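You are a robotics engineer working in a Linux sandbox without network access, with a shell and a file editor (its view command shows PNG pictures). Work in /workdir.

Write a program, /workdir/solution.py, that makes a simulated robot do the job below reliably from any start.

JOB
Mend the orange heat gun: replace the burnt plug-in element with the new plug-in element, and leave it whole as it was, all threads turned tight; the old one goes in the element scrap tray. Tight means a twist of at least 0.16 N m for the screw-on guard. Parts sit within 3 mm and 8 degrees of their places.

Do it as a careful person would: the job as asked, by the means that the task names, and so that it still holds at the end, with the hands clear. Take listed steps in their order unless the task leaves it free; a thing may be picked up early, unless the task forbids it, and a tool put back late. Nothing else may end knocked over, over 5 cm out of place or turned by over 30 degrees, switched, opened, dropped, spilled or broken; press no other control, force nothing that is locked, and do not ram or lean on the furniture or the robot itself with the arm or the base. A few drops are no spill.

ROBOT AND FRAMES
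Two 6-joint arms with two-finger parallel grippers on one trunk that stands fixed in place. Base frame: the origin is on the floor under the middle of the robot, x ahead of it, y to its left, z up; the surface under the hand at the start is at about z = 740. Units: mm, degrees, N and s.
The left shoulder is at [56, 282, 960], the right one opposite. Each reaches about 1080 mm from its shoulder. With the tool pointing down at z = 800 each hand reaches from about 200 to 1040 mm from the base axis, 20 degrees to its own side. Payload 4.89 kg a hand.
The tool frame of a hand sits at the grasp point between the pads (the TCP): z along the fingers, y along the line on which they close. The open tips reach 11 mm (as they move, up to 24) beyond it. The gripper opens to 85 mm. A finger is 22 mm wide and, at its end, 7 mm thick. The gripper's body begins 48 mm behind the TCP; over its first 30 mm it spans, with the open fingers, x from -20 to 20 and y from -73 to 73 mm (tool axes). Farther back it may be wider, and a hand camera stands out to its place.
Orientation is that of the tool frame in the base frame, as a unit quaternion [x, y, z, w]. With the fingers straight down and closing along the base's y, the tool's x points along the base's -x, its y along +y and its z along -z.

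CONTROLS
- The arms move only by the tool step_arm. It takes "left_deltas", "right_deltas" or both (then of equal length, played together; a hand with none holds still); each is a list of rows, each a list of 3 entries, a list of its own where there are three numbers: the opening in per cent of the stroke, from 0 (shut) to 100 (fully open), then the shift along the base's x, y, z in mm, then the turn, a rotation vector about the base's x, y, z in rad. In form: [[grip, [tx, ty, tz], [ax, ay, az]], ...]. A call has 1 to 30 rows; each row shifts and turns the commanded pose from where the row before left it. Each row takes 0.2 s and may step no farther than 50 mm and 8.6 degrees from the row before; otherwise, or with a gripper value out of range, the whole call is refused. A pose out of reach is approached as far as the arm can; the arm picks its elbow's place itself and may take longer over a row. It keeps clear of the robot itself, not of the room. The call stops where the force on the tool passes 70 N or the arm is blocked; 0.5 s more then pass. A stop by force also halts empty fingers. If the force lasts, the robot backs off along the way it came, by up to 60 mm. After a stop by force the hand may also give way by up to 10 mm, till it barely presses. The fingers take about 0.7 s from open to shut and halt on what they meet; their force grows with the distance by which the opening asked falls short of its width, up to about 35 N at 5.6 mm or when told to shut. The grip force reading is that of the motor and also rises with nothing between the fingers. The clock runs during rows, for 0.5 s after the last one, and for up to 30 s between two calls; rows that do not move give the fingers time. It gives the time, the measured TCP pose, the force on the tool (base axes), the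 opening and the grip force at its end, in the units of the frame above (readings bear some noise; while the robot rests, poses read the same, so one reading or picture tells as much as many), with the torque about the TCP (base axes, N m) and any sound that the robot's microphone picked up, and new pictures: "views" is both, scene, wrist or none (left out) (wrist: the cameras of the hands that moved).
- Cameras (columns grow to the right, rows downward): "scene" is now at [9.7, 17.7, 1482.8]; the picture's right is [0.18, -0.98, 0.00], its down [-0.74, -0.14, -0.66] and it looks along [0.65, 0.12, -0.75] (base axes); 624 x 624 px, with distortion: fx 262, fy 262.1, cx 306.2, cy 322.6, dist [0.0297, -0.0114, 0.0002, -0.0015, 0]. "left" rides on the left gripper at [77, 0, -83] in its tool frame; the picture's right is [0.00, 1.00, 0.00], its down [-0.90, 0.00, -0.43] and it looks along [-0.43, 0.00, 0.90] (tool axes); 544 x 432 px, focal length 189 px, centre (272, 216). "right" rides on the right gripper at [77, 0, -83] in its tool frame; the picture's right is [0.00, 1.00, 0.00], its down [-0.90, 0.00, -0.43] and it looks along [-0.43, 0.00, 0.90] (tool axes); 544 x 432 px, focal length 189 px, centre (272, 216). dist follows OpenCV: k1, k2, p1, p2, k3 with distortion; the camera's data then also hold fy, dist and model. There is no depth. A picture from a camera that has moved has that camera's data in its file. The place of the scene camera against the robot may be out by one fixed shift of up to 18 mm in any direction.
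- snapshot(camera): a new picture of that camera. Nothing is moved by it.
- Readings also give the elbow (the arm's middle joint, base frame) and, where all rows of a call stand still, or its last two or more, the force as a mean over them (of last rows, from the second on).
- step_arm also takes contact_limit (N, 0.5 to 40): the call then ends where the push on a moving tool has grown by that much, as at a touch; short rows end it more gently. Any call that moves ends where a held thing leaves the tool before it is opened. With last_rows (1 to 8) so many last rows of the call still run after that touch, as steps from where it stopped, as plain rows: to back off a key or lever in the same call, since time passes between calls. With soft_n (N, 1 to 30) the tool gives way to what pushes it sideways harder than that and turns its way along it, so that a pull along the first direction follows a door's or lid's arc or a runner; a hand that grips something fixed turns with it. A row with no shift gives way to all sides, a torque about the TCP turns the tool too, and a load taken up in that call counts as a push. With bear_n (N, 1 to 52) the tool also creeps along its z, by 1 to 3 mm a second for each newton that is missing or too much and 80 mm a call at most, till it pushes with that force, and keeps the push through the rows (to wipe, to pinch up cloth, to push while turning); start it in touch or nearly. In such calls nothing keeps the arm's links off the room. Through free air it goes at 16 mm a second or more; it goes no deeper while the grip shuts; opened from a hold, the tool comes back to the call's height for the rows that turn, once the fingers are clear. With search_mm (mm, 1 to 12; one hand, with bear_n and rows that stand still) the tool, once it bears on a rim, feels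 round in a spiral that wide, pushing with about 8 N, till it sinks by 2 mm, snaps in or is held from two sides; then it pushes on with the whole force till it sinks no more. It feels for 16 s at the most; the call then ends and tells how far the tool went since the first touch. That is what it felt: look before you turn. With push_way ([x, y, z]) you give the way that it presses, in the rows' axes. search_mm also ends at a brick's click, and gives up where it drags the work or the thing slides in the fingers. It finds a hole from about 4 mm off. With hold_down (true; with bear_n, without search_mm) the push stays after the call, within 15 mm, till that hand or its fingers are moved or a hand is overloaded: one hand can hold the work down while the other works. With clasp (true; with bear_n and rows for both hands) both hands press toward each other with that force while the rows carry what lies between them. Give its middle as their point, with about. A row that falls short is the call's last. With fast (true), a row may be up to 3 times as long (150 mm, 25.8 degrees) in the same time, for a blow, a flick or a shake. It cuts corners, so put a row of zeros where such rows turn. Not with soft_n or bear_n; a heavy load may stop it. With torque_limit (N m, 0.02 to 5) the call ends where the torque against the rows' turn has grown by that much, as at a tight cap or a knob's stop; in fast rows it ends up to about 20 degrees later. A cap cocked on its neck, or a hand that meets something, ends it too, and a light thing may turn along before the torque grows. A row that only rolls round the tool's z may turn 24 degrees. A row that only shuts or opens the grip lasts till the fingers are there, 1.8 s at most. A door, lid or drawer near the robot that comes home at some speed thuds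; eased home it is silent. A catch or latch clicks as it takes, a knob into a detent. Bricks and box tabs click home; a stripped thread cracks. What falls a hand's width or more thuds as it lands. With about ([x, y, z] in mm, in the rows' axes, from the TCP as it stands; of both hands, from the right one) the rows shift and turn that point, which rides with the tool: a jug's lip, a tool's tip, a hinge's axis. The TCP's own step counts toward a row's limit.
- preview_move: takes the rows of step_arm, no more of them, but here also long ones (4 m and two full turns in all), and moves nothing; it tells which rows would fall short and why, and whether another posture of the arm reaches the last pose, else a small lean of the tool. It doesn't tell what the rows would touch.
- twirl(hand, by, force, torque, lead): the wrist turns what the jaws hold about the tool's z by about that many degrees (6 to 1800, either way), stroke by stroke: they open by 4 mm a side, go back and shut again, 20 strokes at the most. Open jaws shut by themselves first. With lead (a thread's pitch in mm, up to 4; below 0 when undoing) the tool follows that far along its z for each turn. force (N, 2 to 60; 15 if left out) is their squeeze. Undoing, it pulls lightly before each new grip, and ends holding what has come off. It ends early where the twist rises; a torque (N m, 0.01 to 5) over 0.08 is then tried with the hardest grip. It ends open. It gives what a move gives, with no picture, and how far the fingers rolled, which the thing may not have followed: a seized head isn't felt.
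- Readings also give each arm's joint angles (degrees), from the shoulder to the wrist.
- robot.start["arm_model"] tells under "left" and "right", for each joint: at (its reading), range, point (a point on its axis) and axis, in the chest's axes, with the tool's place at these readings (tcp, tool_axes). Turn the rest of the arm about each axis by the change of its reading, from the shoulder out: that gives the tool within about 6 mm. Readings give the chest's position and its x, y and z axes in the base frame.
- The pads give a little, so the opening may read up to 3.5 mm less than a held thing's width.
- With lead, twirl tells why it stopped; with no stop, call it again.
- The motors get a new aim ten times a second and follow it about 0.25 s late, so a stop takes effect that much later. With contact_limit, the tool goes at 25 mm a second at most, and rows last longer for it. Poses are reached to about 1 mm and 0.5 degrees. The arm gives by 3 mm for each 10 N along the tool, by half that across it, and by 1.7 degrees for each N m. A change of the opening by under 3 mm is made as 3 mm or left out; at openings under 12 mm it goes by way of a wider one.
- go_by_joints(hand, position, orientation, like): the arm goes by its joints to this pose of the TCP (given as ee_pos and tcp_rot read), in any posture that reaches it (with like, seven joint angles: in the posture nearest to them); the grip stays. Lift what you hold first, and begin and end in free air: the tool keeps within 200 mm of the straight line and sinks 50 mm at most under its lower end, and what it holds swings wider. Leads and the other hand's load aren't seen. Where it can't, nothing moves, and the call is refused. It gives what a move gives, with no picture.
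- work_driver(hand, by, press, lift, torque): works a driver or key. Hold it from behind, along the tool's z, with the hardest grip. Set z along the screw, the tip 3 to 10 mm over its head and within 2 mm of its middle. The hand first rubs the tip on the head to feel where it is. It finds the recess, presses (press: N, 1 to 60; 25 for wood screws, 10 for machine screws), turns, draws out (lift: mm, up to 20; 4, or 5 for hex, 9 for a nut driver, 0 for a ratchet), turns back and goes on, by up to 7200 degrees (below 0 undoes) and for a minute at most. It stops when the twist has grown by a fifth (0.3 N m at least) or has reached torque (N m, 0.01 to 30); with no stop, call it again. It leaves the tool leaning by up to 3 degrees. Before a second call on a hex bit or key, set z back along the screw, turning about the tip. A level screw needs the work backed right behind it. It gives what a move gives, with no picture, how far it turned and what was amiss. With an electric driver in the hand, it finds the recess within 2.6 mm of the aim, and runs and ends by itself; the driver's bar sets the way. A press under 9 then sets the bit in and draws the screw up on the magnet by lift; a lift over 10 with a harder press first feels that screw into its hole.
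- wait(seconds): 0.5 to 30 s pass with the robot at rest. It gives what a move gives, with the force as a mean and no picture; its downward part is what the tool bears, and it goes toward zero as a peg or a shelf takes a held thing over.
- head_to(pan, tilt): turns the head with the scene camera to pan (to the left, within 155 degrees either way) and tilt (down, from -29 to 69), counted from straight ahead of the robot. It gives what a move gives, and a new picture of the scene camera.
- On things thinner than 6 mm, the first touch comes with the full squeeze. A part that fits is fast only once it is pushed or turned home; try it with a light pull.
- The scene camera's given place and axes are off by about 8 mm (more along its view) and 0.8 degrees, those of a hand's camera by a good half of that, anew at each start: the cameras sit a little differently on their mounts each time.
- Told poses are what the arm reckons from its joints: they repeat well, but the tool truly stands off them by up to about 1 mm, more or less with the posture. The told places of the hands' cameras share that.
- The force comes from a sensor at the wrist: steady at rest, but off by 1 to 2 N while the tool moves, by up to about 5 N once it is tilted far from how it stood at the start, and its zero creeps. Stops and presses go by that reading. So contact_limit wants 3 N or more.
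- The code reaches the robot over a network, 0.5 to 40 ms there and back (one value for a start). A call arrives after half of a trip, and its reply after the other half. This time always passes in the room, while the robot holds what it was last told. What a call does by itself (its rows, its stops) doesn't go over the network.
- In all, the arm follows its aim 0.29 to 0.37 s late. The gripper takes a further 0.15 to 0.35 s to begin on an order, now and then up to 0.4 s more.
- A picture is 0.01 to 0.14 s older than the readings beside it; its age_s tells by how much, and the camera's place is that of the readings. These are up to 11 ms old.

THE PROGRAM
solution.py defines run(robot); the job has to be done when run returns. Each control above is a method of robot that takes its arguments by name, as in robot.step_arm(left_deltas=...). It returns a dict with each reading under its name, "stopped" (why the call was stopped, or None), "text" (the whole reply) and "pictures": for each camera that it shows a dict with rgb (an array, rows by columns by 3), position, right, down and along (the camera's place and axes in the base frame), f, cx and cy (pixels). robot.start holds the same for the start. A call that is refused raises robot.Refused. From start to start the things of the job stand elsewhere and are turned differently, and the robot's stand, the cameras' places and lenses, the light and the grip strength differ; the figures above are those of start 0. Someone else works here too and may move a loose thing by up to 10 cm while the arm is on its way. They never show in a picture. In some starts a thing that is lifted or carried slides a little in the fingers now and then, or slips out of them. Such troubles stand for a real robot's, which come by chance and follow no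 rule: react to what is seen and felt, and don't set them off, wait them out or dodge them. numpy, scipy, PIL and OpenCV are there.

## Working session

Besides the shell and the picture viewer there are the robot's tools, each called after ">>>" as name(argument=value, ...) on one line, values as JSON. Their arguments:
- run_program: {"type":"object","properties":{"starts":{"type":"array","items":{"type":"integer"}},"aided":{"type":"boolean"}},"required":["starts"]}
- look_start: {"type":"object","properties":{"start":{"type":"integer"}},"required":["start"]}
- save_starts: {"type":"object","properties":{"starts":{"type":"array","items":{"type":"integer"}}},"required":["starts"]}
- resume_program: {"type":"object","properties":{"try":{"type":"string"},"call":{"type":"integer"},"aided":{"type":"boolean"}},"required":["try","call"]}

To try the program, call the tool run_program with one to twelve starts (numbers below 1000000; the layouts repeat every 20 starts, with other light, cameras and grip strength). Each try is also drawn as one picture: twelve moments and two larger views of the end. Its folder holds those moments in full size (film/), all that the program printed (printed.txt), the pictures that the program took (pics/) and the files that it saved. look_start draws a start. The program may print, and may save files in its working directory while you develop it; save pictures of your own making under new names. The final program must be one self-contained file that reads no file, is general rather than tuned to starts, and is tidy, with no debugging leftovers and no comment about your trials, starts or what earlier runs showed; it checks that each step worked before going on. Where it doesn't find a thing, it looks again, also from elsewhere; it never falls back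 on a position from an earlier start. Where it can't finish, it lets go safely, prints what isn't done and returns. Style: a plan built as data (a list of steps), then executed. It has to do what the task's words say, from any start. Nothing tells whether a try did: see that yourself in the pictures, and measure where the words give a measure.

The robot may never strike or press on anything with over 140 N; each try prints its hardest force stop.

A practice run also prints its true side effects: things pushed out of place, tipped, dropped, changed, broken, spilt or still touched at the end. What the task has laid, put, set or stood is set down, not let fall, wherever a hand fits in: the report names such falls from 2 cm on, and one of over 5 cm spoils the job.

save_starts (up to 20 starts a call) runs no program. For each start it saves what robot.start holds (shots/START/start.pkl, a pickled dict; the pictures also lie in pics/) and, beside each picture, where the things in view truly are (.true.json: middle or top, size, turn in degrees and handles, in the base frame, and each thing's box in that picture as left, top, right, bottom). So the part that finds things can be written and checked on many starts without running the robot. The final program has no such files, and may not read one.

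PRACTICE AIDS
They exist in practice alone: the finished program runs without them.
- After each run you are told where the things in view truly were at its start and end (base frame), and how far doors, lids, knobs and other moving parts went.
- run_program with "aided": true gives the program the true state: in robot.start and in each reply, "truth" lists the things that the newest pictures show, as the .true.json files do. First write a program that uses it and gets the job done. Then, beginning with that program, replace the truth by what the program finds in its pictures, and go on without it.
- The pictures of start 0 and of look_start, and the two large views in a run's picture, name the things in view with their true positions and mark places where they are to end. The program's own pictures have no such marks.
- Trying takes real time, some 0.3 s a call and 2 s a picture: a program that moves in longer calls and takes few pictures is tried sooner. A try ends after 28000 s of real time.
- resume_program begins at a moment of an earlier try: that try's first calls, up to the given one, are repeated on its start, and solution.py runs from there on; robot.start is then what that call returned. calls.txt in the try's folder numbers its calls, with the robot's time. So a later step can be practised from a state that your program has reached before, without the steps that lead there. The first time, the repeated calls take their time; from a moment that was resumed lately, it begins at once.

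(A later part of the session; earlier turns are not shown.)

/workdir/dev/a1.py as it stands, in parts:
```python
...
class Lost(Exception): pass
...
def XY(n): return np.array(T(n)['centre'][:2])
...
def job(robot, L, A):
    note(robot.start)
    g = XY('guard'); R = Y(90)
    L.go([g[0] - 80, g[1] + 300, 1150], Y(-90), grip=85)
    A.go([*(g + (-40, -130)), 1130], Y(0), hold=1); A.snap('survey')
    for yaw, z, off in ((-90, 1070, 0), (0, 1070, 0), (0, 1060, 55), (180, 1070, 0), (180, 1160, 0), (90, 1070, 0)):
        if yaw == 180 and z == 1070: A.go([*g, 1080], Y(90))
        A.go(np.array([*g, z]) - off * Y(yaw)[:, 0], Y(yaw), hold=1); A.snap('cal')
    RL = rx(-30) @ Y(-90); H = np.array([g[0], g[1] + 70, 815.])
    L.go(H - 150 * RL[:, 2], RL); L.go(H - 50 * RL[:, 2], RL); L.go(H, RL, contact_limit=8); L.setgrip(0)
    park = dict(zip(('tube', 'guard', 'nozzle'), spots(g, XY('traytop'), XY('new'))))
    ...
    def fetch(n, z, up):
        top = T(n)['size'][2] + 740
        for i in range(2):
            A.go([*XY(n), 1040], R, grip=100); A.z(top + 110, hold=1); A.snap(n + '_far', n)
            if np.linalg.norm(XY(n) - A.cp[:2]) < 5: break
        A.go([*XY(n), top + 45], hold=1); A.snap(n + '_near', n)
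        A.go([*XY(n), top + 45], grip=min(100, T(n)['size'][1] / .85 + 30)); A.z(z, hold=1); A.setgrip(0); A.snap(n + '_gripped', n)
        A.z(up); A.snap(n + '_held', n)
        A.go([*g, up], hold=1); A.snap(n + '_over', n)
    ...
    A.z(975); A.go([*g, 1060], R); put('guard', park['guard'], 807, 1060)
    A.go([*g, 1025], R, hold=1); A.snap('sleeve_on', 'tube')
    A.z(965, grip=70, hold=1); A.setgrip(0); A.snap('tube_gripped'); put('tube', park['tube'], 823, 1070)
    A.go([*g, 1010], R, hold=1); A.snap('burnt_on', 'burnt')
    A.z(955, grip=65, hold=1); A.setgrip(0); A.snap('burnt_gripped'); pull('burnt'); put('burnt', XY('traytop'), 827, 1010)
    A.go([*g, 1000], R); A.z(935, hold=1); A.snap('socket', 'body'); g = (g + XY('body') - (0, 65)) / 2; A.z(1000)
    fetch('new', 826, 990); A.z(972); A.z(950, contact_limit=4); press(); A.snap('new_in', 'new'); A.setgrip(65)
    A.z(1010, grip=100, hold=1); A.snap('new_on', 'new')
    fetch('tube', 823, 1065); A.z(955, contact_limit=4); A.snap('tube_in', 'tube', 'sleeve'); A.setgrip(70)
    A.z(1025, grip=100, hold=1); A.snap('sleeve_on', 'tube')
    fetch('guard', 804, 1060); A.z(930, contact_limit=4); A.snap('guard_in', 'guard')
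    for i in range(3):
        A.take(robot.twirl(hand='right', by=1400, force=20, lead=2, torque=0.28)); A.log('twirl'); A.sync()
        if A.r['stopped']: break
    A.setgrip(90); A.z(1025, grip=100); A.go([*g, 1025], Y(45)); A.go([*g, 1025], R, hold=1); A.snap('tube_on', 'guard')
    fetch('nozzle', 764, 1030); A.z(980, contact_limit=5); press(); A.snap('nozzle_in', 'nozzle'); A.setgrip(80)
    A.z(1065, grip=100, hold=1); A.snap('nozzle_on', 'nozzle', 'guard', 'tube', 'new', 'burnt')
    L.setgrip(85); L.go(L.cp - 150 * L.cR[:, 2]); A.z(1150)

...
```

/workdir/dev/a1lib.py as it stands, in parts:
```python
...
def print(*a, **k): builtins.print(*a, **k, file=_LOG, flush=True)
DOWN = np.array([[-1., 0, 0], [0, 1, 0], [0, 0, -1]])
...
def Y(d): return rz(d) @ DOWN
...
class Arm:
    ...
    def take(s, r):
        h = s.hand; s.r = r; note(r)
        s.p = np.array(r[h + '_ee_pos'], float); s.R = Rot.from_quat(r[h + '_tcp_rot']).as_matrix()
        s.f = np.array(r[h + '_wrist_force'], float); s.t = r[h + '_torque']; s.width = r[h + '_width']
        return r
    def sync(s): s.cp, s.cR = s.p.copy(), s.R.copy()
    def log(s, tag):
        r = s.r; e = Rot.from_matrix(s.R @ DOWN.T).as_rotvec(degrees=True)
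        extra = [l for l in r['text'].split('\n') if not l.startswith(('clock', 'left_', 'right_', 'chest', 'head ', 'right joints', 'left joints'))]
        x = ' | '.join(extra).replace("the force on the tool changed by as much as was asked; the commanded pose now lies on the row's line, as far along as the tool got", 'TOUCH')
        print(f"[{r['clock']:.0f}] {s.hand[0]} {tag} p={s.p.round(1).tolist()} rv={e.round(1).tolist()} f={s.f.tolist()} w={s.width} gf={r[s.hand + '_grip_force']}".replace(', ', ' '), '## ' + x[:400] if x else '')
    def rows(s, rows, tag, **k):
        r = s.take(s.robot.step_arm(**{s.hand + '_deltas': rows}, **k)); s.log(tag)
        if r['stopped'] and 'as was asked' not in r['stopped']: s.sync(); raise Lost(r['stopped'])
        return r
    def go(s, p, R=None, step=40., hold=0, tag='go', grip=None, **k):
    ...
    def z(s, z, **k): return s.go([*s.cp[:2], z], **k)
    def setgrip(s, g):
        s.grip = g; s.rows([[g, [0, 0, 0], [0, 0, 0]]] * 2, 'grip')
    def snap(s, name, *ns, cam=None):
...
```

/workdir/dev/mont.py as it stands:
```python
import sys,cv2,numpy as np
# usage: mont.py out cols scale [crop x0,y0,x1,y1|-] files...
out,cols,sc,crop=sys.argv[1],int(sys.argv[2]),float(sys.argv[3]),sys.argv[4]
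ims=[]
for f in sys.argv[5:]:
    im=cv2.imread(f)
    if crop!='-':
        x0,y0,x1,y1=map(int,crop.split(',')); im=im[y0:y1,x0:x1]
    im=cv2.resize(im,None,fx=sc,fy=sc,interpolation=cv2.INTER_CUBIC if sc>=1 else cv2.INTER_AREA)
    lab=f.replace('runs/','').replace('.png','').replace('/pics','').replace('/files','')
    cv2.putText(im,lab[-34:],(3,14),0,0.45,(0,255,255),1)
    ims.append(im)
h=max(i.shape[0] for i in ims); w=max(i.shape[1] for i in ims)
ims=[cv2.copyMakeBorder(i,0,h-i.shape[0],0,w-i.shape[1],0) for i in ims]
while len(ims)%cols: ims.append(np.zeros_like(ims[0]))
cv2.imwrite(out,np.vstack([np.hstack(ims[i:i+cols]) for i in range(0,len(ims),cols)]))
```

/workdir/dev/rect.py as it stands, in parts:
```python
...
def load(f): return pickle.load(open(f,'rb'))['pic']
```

>>> resume_program(try="012_start3", call=177, aided=true)

```text
start 3: the program ran to its end; ended at 419 s after 40 calls; force stops 0; side effects: rg body is still touched; rg nozzle is still touched; picture: runs/016_start3/film.png
truly, at the start (base frame, mm): flanged outlet tube middle [600.0, 170.0, 931.0], turned -90.0 degrees; new plug-in element middle [680.0, 0.0, 788.0], turned -90.0 degrees; screw-on guard middle [600.0, 170.0, 899.0], turned -90.0 degrees; wide nozzle middle [600.0, 170.0, 991.0], turned -90.0 degrees; element scrap tray top [514.0, -15.0, 744.0], turned -77.0 degrees
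truly, at the end (base frame, mm): flanged outlet tube middle [600.0, 170.0, 931.0], turned -90.0 degrees; screw-on guard middle [600.0, 171.0, 900.0], turned -81.0 degrees; wide nozzle middle [600.0, 168.0, 1016.0], turned -82.0 degrees; burnt plug-in element middle [515.0, -14.0, 789.0], turned -84.0 degrees; element scrap tray top [514.0, -15.0, 744.0], turned -77.0 degrees; stripped gun body middle [600.0, 236.0, 815.0], turned -90.0 degrees; hot end leaflet middle [808.0, 394.0, 873.0], turned -87.0 degrees; element scrap tray middle [514.0, -15.0, 757.0], turned -77.0 degrees
```

```bash
cd /workdir; d=$(ls -d runs/* | tail -1); grep -E "PROBE|  T " $d/log.txt
```

```text
PROBE (0, 0) at [-0.1 -0.3] z 997.6 f [ 0.3 -0.4  0.9] rv [ 0.1 -0.1 -0.2]
PROBE (1, 0) at [ 0.6 -0.8] z 997.6 f [ 0.2 -0.2  0.8] rv [ 0.1 -0.1 -0.2]
PROBE (-1, 0) at [-0.8 -0.9] z 1000.6 f [ 0.7 -0.3 -0.3] rv [ 0.1 -0.1 -0.2]
PROBE (0, 1) at [-0.1  1. ] z 997.2 f [ 0.7 -1.   2. ] rv [-0.  -0.2  0.3]
PROBE (0, -1) at [-1.  -0.6] z 997.4 f [1.6 1.  1.2] rv [ 0.1 -0.2  0.3]
PROBE (2, 0) at [1.1 0.4] z 997.9 f [-0.3 -1.   1.3] rv [ 0.1 -0.1  0.3]
PROBE (-2, 0) at [-1.9  0.3] z 1002.2 f [ 0.6 -0.1  0.4] rv [ 0.1 -0.1  0.3]
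PROBE (0, 2) at [-0.3  1.9] z 1001.6 f [ 0.8 -0.5 -0.6] rv [ 0.   0.3 -0.1]
PROBE (0, -2) at [-0.3 -1.4] z 1000.6 f [ 0.   0.2 -0.2] rv [-0.4 -0.2 -0.2]
PROBE (3, 0) at [3.3 0.3] z 1002.3 f [-0.1 -0.9 -0.5] rv [ 0.1 -0.1 -0.2]
PROBE (-3, 0) at [-3.3 -0.8] z 1002.0 f [ 0.6 -0.6  0. ] rv [ 0.1 -0.1  0.4]
PROBE (0, 3) at [-0.4  2.6] z 1001.9 f [ 0.3 -0.1 -0.2] rv [-0.1  0.4 -0.2]
PROBE (0, -3) at [ 0.2 -2.7] z 1001.0 f [-0.7  0.  -0.2] rv [ 0.1 -0.1 -0.2]
      T new 600 171 917 yaw -90.0 tilt 0 872.0 962.0
      T tube 600 170 931 yaw -90.0 tilt 0 882.0 980.0
      T guard 600 171 900 yaw -81.0 tilt 0 872.0 927.0
      T nozzle 600 168 1016 yaw -82.0 tilt 0 987.0 1045.0
      T body 600 236 815 yaw -90.0 tilt 0 748.0 882.0
```

```bash
cd /workdir; cat > dev/t2.py <<'EOF'
def run(robot):
    L, A = Arm(robot, 'left'), Arm(robot, 'right')
    g = np.array([599.7, 170.4]); A.grip = 0
    A.go([*g, 1060], Y(130)); A.z(1000); A.z(930, contact_limit=4); A.snap('in', 'guard')
    for by in (100, 300, 300, 500):
        A.take(robot.twirl(hand='right', by=by, force=20, lead=2, torque=0.28)); A.log('twirl'); A.sync(); A.snap('t', 'guard')
        if A.r['stopped']: break
    A.setgrip(0)
    def tw(deg):
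        A.rows([[0, [0, 0, 0], [0, 0, np.radians(deg)]]] + [[0, [0, 0, 0], [0, 0, 0]]] * 2, 'tw')
        print('TW', deg, 'yaw', Rot.from_matrix(A.R @ DOWN.T).as_rotvec(degrees=True)[2].round(1), 'tz', A.t[2], A.r.get('heard'))
    for i in range(10): tw(0.4)
    A.snap('t', 'guard')
    for i in range(16): tw(-0.7)
    A.snap('t', 'guard')
EOF
cat dev/a1lib.py dev/t2.py > solution.py
```

```text
(no output)
```

>>> resume_program(try="012_start3", call=156, aided=true)

```text
start 3: the program ran to its end; ended at 410 s after 41 calls; force stops 0; side effects: rg body is still touched; rg guard is still touched; picture: runs/017_start3/film.png
truly, at the start (base frame, mm): flanged outlet tube middle [600.0, 170.0, 931.0], turned -90.0 degrees; new plug-in element middle [680.0, 0.0, 788.0], turned -90.0 degrees; screw-on guard middle [600.0, 170.0, 899.0], turned -90.0 degrees; wide nozzle middle [600.0, 170.0, 991.0], turned -90.0 degrees; element scrap tray top [514.0, -15.0, 744.0], turned -77.0 degrees
truly, at the end (base frame, mm): flanged outlet tube middle [598.0, 171.0, 931.0], turned -90.0 degrees; screw-on guard middle [599.0, 171.0, 900.0], turned -47.0 degrees; wide nozzle middle [379.0, -120.0, 769.0], turned -90.0 degrees; burnt plug-in element middle [515.0, -14.0, 789.0], turned -84.0 degrees; element scrap tray top [514.0, -15.0, 744.0], turned -77.0 degrees; stripped gun body middle [600.0, 236.0, 815.0], turned -91.0 degrees; hot end leaflet middle [808.0, 394.0, 873.0], turned -87.0 degrees; element scrap tray middle [514.0, -15.0, 757.0], turned -77.0 degrees
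```

```bash
cd /workdir; d=$(ls -d runs/* | tail -1); grep -E "twirl|  T " $d/log.txt | cut -c1-250; grep TW $d/log.txt | cut -d' ' -f2,4,6,7 | tr '\n' ';'
```

```text
      T guard 600 171 906 yaw -45.0 tilt 0 878.0 933.0
[292] r twirl p=[600.2 170.5 941.6] rv=[0.0 -0.1 29.9] f=[-0.2 -0.2 -0.4] w=64.9 gf=0.0 ## fingers rolled: 100.0 | strokes: 2
      T guard 600 171 905 yaw -145.0 tilt 0 877.0 932.0
[312] r twirl p=[600.3 169.9 940.1] rv=[-0.1 0.1 -90.2] f=[0.0 -0.2 -0.6] w=64.9 gf=0.1 ## fingers rolled: 300.0 | strokes: 3
      T guard 600 171 903 yaw -85.0 tilt 0 876.0 931.0
[341] r twirl p=[600.4 170.3 939.1] rv=[0.1 0.1 -30.5] f=[0.1 -0.7 0.5] w=64.9 gf=0.1 ## fingers rolled: 300.0 | strokes: 3
      T guard 600 171 902 yaw -25.0 tilt 0 874.0 929.0
[377] r twirl p=[600.3 170.3 937.7] rv=[0.3 0.2 -7.5] f=[0.2 0.1 -0.3] w=65.6 gf=0.0 ## fingers rolled: 367.0 | strokes: 4 | stopped: the twist at the wrist rose to the torque asked for
      T guard 600 171 900 yaw -43.0 tilt 0 872.0 927.0
      T guard 600 171 900 yaw -39.0 tilt 0 872.0 927.0
      T guard 599 171 900 yaw -47.0 tilt 0 872.0 927.0
0.4 -7.2 -0.16 None;0.4 -7.2 -0.23 None;0.4 -6.7 -0.26 None;0.4 -6.2 -0.27 None;0.4 -6.1 -0.27 None;0.4 -5.6 -0.28 None;0.4 -5.2 -0.28 None;0.4 -4.6 -0.29 None;0.4 -4.1 -0.28 None;0.4 -4.1 -0.29 None;-0.7 -4.2 -0.09 None;-0.7 -4.5 0.11 None;-0.7 -5.2 0.29 None;-0.7 -5.7 0.27 None;-0.7 -6.2 0.3 None;-0.7 -7.2 0.28 None;-0.7 -7.8 0.27 None;-0.7 -8.3 0.25 None;-0.7 -9.3 0.23 None;-0.7 -9.9 0.19 None;-0.7 -10.4 0.25 None;-0.7 -11.0 0.26 None;-0.7 -11.9 0.32 None;-0.7 -12.3 0.48 None;-0.7 -12.9 0.49 None;-0.7 -13.4 0.55 None;
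```

```bash
cd /workdir; python3 - <<'EOF'
s=open('dev/a1.py').read()
s=s.replace("g = XY('guard'); R = Y(90)","g = XY('guard'); R = Y(97.5)")
s=s.replace("""        for i in range(2):
            A.go([*XY(n), 1040], R, grip=100); A.z(top + 110, hold=1); A.snap(n + '_far', n)
            if np.linalg.norm(XY(n) - A.cp[:2]) < 5: break
        A.go([*XY(n), top + 45], hold=1); A.snap(n + '_near', n)
""","""        A.go([*XY(n), 1040], R, grip=100); A.z(top + 110, hold=1); A.snap(n + '_far', n)
        for i in range(5):
            A.go([*XY(n), top + 45], hold=1); A.snap(n + '_near', n)
            if np.linalg.norm(XY(n) - A.cp[:2]) < 2: break
""")
s=s.replace("A.snap('guard_in', 'guard')\n","A.snap('guard_in', 'guard')\n    if A.p[2] > 948: raise Lost('guard blocked')\n")
s=s.replace("A.snap('tube_in', 'tube', 'sleeve'); ","A.snap('tube_in', 'tube', 'sleeve')\n    if A.p[2] > 975: raise Lost('tube blocked')\n    ")
open('dev/a1.py','w').write(s)
EOF
cp dev/a1.py solution.py; cat > dev/slide.py <<'EOF'
import sys,glob,pickle,numpy as np,os
from scipy.spatial.transform import Rotation as Rot
DOWN = np.array([[-1., 0, 0], [0, 1, 0], [0, 0, -1]])
for d in sys.argv[1:]:
    out=[]; last={}
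    for f in sorted(glob.glob(d+'/s[0-9][0-9]*.pkl')):
        m=pickle.load(open(f,'rb')); nm=os.path.basename(f)[:-4]; part=nm.split('_')[1]; st=nm.split('_')[-1]
        o=[o for o in m['truth'] if part in o['name'] and 'centre' in o]
        if not o: continue
        o=o[0]
        if st in('gripped','held','carried','over','in'):
            yaw=Rot.from_matrix(m['R']@DOWN.T).as_rotvec(degrees=True)[2]
            rel=np.r_[np.array(o['centre'])-m['p'],o['yaw']-yaw,o['tilt']]
            if st=='gripped': last[part]=rel
            elif part in last:
                dd=rel-last[part]
                if np.abs(dd[:3]).max()>1.8 or (abs(dd[3])>3 and part!='guard') or dd[4]>1: out.append(f'{nm} slid {dd.round(1).tolist()}')
                last[part]=rel
        if st in('parked','far','near'):
            k='P'+part
            if k in last and np.abs(np.array(o['centre'])-last[k]).max()>3: out.append(f"{nm} moved {(np.array(o['centre'])-last[k]).tolist()} yaw {o['yaw']}")
            last[k]=np.array(o['centre'])
    print(d,'; '.join(out))
EOF
python3 dev/slide.py runs/012*
```

```text
runs/012_start1 s11_nozzle_carried slid [-0.3, 0.0, -0.3, -5.9, 0.0]; s15_guard_held slid [-0.2, 0.4, -1.9, 2.0, 0.0]
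runs/012_start2 s15_guard_held slid [-0.3, -1.0, -4.5, 4.7, 1.0]; s51_nozzle_near moved [-76.0, 16.0, 0.0] yaw -85.0
runs/012_start3 s26_burnt_carried slid [-0.1, -0.2, 0.3, 6.0, 0.0]
runs/012_start4 s51_nozzle_near moved [-20.0, -79.0, 0.0] yaw -90.0; s53_nozzle_held slid [-0.8, -0.5, -266.5, 0.0, 0.0]; s54_nozzle_over slid [-229.8, -119.2, 0.9, -0.0, 0.0]; s55_nozzle_in slid [-0.2, 0.2, 43.3, -0.0, 0.0]
```

>>> run_program(starts=[5,6,7,8,9,10,11,12], aided=true)

```text
start 5: the program ran to its end; ended at 410 s after 198 calls; force stops 0; side effects: none; picture: runs/018_start5/film.png
truly, at the start (base frame, mm): flanged outlet tube middle [600.0, 220.0, 931.0], turned -90.0 degrees; new plug-in element middle [680.0, 50.0, 788.0], turned -90.0 degrees; screw-on guard middle [600.0, 220.0, 899.0], turned -90.0 degrees; wide nozzle middle [600.0, 220.0, 991.0], turned -90.0 degrees; element scrap tray top [504.0, 18.0, 744.0], turned -84.0 degrees; element scrap tray middle [504.0, 18.0, 757.0], turned -84.0 degrees
truly, at the end (base frame, mm): flanged outlet tube middle [599.0, 221.0, 931.0], turned -90.0 degrees; new plug-in element middle [599.0, 221.0, 917.0], turned -90.0 degrees; screw-on guard middle [599.0, 221.0, 900.0], turned -88.0 degrees; wide nozzle middle [599.0, 220.0, 991.0], turned -91.0 degrees; burnt plug-in element middle [503.0, 19.0, 789.0], turned -90.0 degrees; element scrap tray top [504.0, 18.0, 744.0], turned -84.0 degrees; stripped gun body middle [599.0, 286.0, 815.0], turned -90.0 degrees; hot end leaflet middle [792.0, 550.0, 873.0], turned -93.0 degrees; element scrap tray middle [504.0, 18.0, 757.0], turned -84.0 degrees; guide pillar middle [605.0, 745.0, 777.0], turned -90.0 degrees

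start 6: the program ran to its end; ended at 453 s after 200 calls; force stops 0; side effects: none; picture: runs/018_start6/film.png
truly, at the start (base frame, mm): flanged outlet tube middle [650.0, 170.0, 931.0], turned -90.0 degrees; new plug-in element middle [730.0, 0.0, 788.0], turned -90.0 degrees; screw-on guard middle [650.0, 170.0, 899.0], turned -90.0 degrees; wide nozzle middle [650.0, 170.0, 991.0], turned -90.0 degrees; element scrap tray top [553.0, -8.0, 744.0], turned -55.0 degrees; stripped gun body middle [650.0, 235.0, 815.0], turned -90.0 degrees
truly, at the end (base frame, mm): flanged outlet tube middle [649.0, 170.0, 931.0], turned 170.0 degrees; new plug-in element middle [649.0, 170.0, 917.0], turned -90.0 degrees; screw-on guard middle [649.0, 170.0, 900.0], turned 62.0 degrees; wide nozzle middle [649.0, 170.0, 991.0], turned -91.0 degrees; burnt plug-in element middle [553.0, -7.0, 789.0], turned -89.0 degrees; element scrap tray top [553.0, -8.0, 744.0], turned -55.0 degrees; stripped gun body middle [649.0, 235.0, 815.0], turned -90.0 degrees; hot end leaflet middle [897.0, 420.0, 873.0], turned -90.0 degrees; element scrap tray middle [553.0, -8.0, 757.0], turned -55.0 degrees; guide pillar middle [655.0, 695.0, 777.0], turned -90.0 degrees

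start 7: the program ran to its end; ended at 403 s after 198 calls; force stops 0; side effects: none; picture: runs/018_start7/film.png
truly, at the start (base frame, mm): flanged outlet tube middle [600.0, 70.0, 931.0], turned -90.0 degrees; new plug-in element middle [680.0, -100.0, 788.0], turned -90.0 degrees; screw-on guard middle [600.0, 70.0, 899.0], turned -90.0 degrees; wide nozzle middle [600.0, 70.0, 991.0], turned -90.0 degrees; element scrap tray top [563.0, -222.0, 744.0], turned -67.0 degrees; stripped gun body middle [600.0, 135.0, 815.0], turned -90.0 degrees
truly, at the end (base frame, mm): flanged outlet tube middle [599.0, 71.0, 931.0], turned -90.0 degrees; new plug-in element middle [599.0, 71.0, 917.0], turned -90.0 degrees; screw-on guard middle [599.0, 71.0, 900.0], turned -89.0 degrees; wide nozzle middle [599.0, 71.0, 991.0], turned -91.0 degrees; burnt plug-in element middle [563.0, -222.0, 789.0], turned -90.0 degrees; element scrap tray top [563.0, -222.0, 744.0], turned -67.0 degrees; stripped gun body middle [599.0, 136.0, 815.0], turned -90.0 degrees; hot end leaflet middle [881.0, 286.0, 873.0], turned -91.0 degrees; guide pillar middle [605.0, 595.0, 777.0], turned -90.0 degrees

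start 8: the program ran to its end; ended at 150 s after 57 calls; force stops 0; side effects: rg body is still touched; picture: runs/018_start8/film.png
truly, at the start (base frame, mm): flanged outlet tube middle [650.0, 170.0, 931.0], turned -90.0 degrees; new plug-in element middle [730.0, 0.0, 788.0], turned -90.0 degrees; screw-on guard middle [650.0, 170.0, 899.0], turned -90.0 degrees; wide nozzle middle [650.0, 170.0, 991.0], turned -90.0 degrees; element scrap tray top [573.0, -167.0, 744.0], turned -83.0 degrees
truly, at the end (base frame, mm): flanged outlet tube middle [647.0, 169.0, 931.0], turned -159.0 degrees; new plug-in element middle [730.0, 0.0, 788.0], turned -90.0 degrees; screw-on guard middle [647.0, 169.0, 904.0], turned -71.0 degrees; wide nozzle middle [409.0, 127.0, 769.0], turned -90.0 degrees; burnt plug-in element middle [647.0, 169.0, 917.0], turned -92.0 degrees; element scrap tray top [573.0, -167.0, 744.0], turned -83.0 degrees; stripped gun body middle [649.0, 234.0, 816.0], turned -90.0 degrees; hot end leaflet middle [864.0, 316.0, 873.0], turned -70.0 degrees; element scrap tray middle [573.0, -167.0, 757.0], turned -83.0 degrees
LOST stopped in row 11 (right hand): the held thing left the tool; the commanded pose is now the measured one

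start 9: the program ran to its end; ended at 411 s after 198 calls; force stops 0; side effects: none; picture: runs/018_start9/film.png
truly, at the start (base frame, mm): flanged outlet tube middle [650.0, 120.0, 931.0], turned -90.0 degrees; new plug-in element middle [730.0, -50.0, 788.0], turned -90.0 degrees; screw-on guard middle [650.0, 120.0, 899.0], turned -90.0 degrees; wide nozzle middle [650.0, 120.0, 991.0], turned -90.0 degrees; element scrap tray top [558.0, -157.0, 744.0], turned -61.0 degrees; stripped gun body middle [650.0, 185.0, 815.0], turned -90.0 degrees
truly, at the end (base frame, mm): flanged outlet tube middle [648.0, 120.0, 931.0], turned -88.0 degrees; new plug-in element middle [649.0, 120.0, 917.0], turned -90.0 degrees; screw-on guard middle [649.0, 120.0, 900.0], turned -89.0 degrees; wide nozzle middle [648.0, 120.0, 991.0], turned -91.0 degrees; burnt plug-in element middle [558.0, -157.0, 789.0], turned -90.0 degrees; element scrap tray top [558.0, -156.0, 744.0], turned -61.0 degrees; stripped gun body middle [649.0, 185.0, 815.0], turned -90.0 degrees; hot end leaflet middle [883.0, 319.0, 873.0], turned -80.0 degrees; guide pillar middle [655.0, 645.0, 777.0], turned -90.0 degrees

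start 10: the program ran to its end; ended at 405 s after 196 calls; force stops 0; side effects: none; picture: runs/018_start10/film.png
truly, at the start (base frame, mm): flanged outlet tube middle [650.0, 70.0, 931.0], turned -90.0 degrees; new plug-in element middle [730.0, -100.0, 788.0], turned -90.0 degrees; screw-on guard middle [650.0, 70.0, 899.0], turned -90.0 degrees; wide nozzle middle [650.0, 70.0, 991.0], turned -90.0 degrees; element scrap tray top [635.0, -240.0, 744.0], turned -117.0 degrees
truly, at the end (base frame, mm): flanged outlet tube middle [649.0, 70.0, 931.0], turned -98.0 degrees; new plug-in element middle [649.0, 70.0, 917.0], turned -90.0 degrees; screw-on guard middle [649.0, 70.0, 900.0], turned -110.0 degrees; wide nozzle middle [649.0, 70.0, 991.0], turned -92.0 degrees; element scrap tray top [635.0, -240.0, 744.0], turned -117.0 degrees; stripped gun body middle [650.0, 135.0, 815.0], turned -90.0 degrees; hot end leaflet middle [845.0, 410.0, 873.0], turned -80.0 degrees; guide pillar middle [655.0, 595.0, 777.0], turned -90.0 degrees

start 11: the program ran to its end; ended at 398 s after 203 calls; force stops 0; side effects: none; picture: runs/018_start11/film.png
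truly, at the start (base frame, mm): flanged outlet tube middle [600.0, 120.0, 931.0], turned -90.0 degrees; new plug-in element middle [680.0, -50.0, 788.0], turned -90.0 degrees; screw-on guard middle [600.0, 120.0, 899.0], turned -90.0 degrees; wide nozzle middle [600.0, 120.0, 991.0], turned -90.0 degrees; element scrap tray top [480.0, -143.0, 744.0], turned -96.0 degrees; stripped gun body middle [600.0, 185.0, 815.0], turned -90.0 degrees
truly, at the end (base frame, mm): flanged outlet tube middle [599.0, 120.0, 931.0], turned -90.0 degrees; screw-on guard middle [599.0, 120.0, 900.0], turned -88.0 degrees; wide nozzle middle [599.0, 120.0, 991.0], turned -91.0 degrees; burnt plug-in element middle [480.0, -143.0, 789.0], turned -90.0 degrees; element scrap tray top [480.0, -143.0, 744.0], turned -96.0 degrees; stripped gun body middle [599.0, 185.0, 815.0], turned -90.0 degrees; hot end leaflet middle [831.0, 323.0, 873.0], turned -84.0 degrees; guide pillar middle [605.0, 645.0, 777.0], turned -90.0 degrees

start 12: the program ran to its end; ended at 399 s after 193 calls; force stops 0; side effects: none; picture: runs/018_start12/film.png
truly, at the start (base frame, mm): flanged outlet tube middle [650.0, 70.0, 931.0], turned -90.0 degrees; new plug-in element middle [730.0, -100.0, 788.0], turned -90.0 degrees; screw-on guard middle [650.0, 70.0, 899.0], turned -90.0 degrees; wide nozzle middle [650.0, 70.0, 991.0], turned -90.0 degrees; element scrap tray top [604.0, -249.0, 744.0], turned -80.0 degrees; element scrap tray middle [604.0, -249.0, 757.0], turned -80.0 degrees
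truly, at the end (base frame, mm): flanged outlet tube middle [649.0, 70.0, 931.0], turned -91.0 degrees; new plug-in element middle [649.0, 70.0, 917.0], turned -90.0 degrees; screw-on guard middle [649.0, 70.0, 900.0], turned -87.0 degrees; wide nozzle middle [649.0, 70.0, 992.0], turned -91.0 degrees; element scrap tray top [604.0, -249.0, 744.0], turned -80.0 degrees; stripped gun body middle [649.0, 135.0, 815.0], turned -90.0 degrees; hot end leaflet middle [889.0, 389.0, 873.0], turned -100.0 degrees; guide pillar middle [655.0, 595.0, 777.0], turned -90.0 degrees
```

```bash
cd /workdir; python3 dev/slide.py runs/018*; for d in runs/018*; do echo $d $(cat $d/printed.txt); done
```

```text
runs/018_start10 s15_guard_held slid [0.7, 0.2, -1.9, -0.8, 1.0]
runs/018_start11 s51_nozzle_near moved [-52.0, -47.0, 1.0] yaw -91.0; s52_nozzle_near moved [-20.0, -17.0, -1.0] yaw -89.0; s57_nozzle_in slid [-0.1, 1.0, 2.2, -2.0, 0.0]
runs/018_start12 s15_guard_held slid [0.0, -0.3, -2.0, 0.2, 1.0]
runs/018_start5 s15_guard_held slid [-0.2, -0.4, -2.2, -3.8, 0.0]
runs/018_start6 s15_guard_held slid [-1.2, 0.4, -1.9, -2.6, 1.0]
runs/018_start7 s15_guard_held slid [-0.6, 0.1, -3.4, -0.2, 1.0]
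runs/018_start8 
runs/018_start9 s15_guard_held slid [-0.5, -0.2, -2.2, -1.3, 1.0]
runs/018_start10
runs/018_start11
runs/018_start12
runs/018_start5
runs/018_start6
runs/018_start7
runs/018_start8 LOST stopped in row 11 (right hand): the held thing left the tool; the commanded pose is now the measured one
runs/018_start9
```

```bash
cd /workdir; grep -A12 "guard_gripped" runs/018_start8/log.txt | head -12| cut -c1-260; echo; grep -E "twirl|T guard" runs/018_start6/log.txt | cut -c1-260; echo; grep -h twirl runs/018_start{5,7,10}/log.txt | cut -c1-200;  d=runs/018_start8; python3 dev/mont.py pics/b.png 3 1.4 132,60,412,380 $d/s1[3-5]*.png
```

```text
   snap s14_guard_gripped
[140] r twirl p=[646.1 170.0 947.4] rv=[0.3 -1.0 -171.7] f=[0.1 -0.3 -0.6] w=64.8 gf=0.1 ## fingers rolled: -810.0 | strokes: 6
[142] r twirl p=[647.0 170.7 955.7] rv=[0.9 -0.5 -171.9] f=[0.6 -1.7 1.4] w=35.6 gf=54.7 ## fingers rolled: 0.0 | strokes: 0 | stopped: the grip shut on nothing
[143] r go p=[646.4 171.4 964.9] rv=[1.0 -0.9 -171.8] f=[1.6 2.9 -17.4] w=35.6 gf=55.4 
[146] r go p=[648.8 170.5 1050.5] rv=[0.0 0.1 107.2] f=[0.2 -0.5 0.2] w=0.0 gf=40.2 ## stopped in row 11 (right hand): the held thing left the tool; the commanded pose is now the measured one
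   snap s15_lost
[150] r wait p=[648.8 170.5 1050.3] rv=[0.0 0.1 107.4] f=[0.1 -0.3 0.4] w=0.0 gf=40.4 
   snap s16_lost
   snap s17_lost_scene
      T nozzle 409 127 769 yaw -90.0 tilt 0 740.0 798.0
      T guard 647 169 904 yaw -71.0 tilt 1 876.0 932.0
      T tube 647 169 931 yaw -159.0 tilt 1 882.0 981.0

[142] r twirl p=[646.1 170.6 944.3] rv=[1.0 -0.9 -171.4] f=[0.3 -0.4 -0.1] w=64.4 gf=0.1 ## fingers rolled: -811.0 | strokes: 6
[176] r twirl p=[647.1 170.1 951.1] rv=[1.2 1.0 -171.2] f=[0.6 -0.2 -0.5] w=51.2 gf=37.6 ## fingers rolled: -360.0 | strokes: 3 | stopped: it has come off its thread and is still held
      T guard 649 171 1020 yaw -93.0 tilt 2 992.0 1049.0
      T guard 439 130 1020 yaw -93.0 tilt 2 992.0 1049.0
      T guard 441 130 767 yaw -93.0 tilt 0 740.0 795.0
      T guard 441 130 767 yaw -93.0 tilt 0 740.0 795.0
      T guard 441 130 767 yaw -93.0 tilt 0 740.0 795.0
      T guard 443 130 768 yaw -93.0 tilt 0 740.0 795.0
      T guard 442 130 1024 yaw -93.0 tilt 0 996.0 1051.0
      T guard 651 170 1024 yaw -93.0 tilt 0 996.0 1051.0
      T guard 650 170 906 yaw -93.0 tilt 0 878.0 933.0
[374] r twirl p=[648.2 170.4 940.7] rv=[-0.0 0.3 -112.4] f=[-0.2 0.4 -0.4] w=64.4 gf=0.1 ## fingers rolled: 1110.0 | strokes: 7
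[409] r twirl p=[648.7 171.1 939.8] rv=[-0.1 -0.1 62.4] f=[0.3 0.6 -0.7] w=64.0 gf=0.0 ## fingers rolled: 181.0 | strokes: 4 | stopped: the twist at the wrist rose to the torque asked for
      T guard 649 170 900 yaw 62.0 tilt 0 872.0 927.0
      T guard 649 170 900 yaw 62.0 tilt 0 872.0 927.0

[138] r twirl p=[597.7 220.1 943.5] rv=[-0.9 -1.2 -171.7] f=[-0.1 0.1 0.3] w=64.4 gf=0.1 ## fingers rolled: -810.0 | strokes: 6
[171] r twirl p=[600.2 221.0 950.7] rv=[-0.7 -0.2 -171.6] f=[0.0 -0.8 -0.8] w=51.1 gf=29.8 ## fingers rolled: -360.0 | strokes: 3 | stopped: it has come off its thread and is still held
[366] r twirl p=[600.1 219.5 936.6] rv=[-0.7 0.3 -35.6] f=[0.0 -0.2 0.8] w=64.8 gf=0.0 ## fingers rolled: 1054.0 | strokes: 8 | stopped: the twist at the wrist rose to the torque asked for
[135] r twirl p=[599.8 70.0 942.4] rv=[-0.7 -0.3 -172.2] f=[-0.5 0.1 -0.3] w=64.4 gf=0.2 ## fingers rolled: -810.0 | strokes: 6
[168] r twirl p=[600.6 70.4 949.8] rv=[0.4 0.0 177.8] f=[-1.3 0.4 -0.5] w=51.7 gf=43.7 ## fingers rolled: -350.0 | strokes: 3 | stopped: it has come off its thread and is still held
[360] r twirl p=[599.6 70.3 937.5] rv=[0.2 -0.1 -31.6] f=[-1.4 0.5 -0.5] w=64.4 gf=0.0 ## fingers rolled: 1066.0 | strokes: 8 | stopped: the twist at the wrist rose to the torque asked for
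[135] r twirl p=[648.6 69.6 941.1] rv=[0.5 -1.2 178.0] f=[0.1 -0.5 0.2] w=64.8 gf=0.1 ## fingers rolled: -800.0 | strokes: 6
[169] r twirl p=[648.6 69.2 949.2] rv=[0.9 -0.9 177.9] f=[0.1 -0.1 0.2] w=51.5 gf=34.1 ## fingers rolled: -360.0 | strokes: 3 | stopped: it has come off its thread and is still held
[364] r twirl p=[649.5 69.7 937.8] rv=[0.1 0.0 -52.3] f=[-0.4 0.3 1.3] w=64.3 gf=0.1 ## fingers rolled: 1065.0 | strokes: 8 | stopped: the twist at the wrist rose to the torque asked for
```

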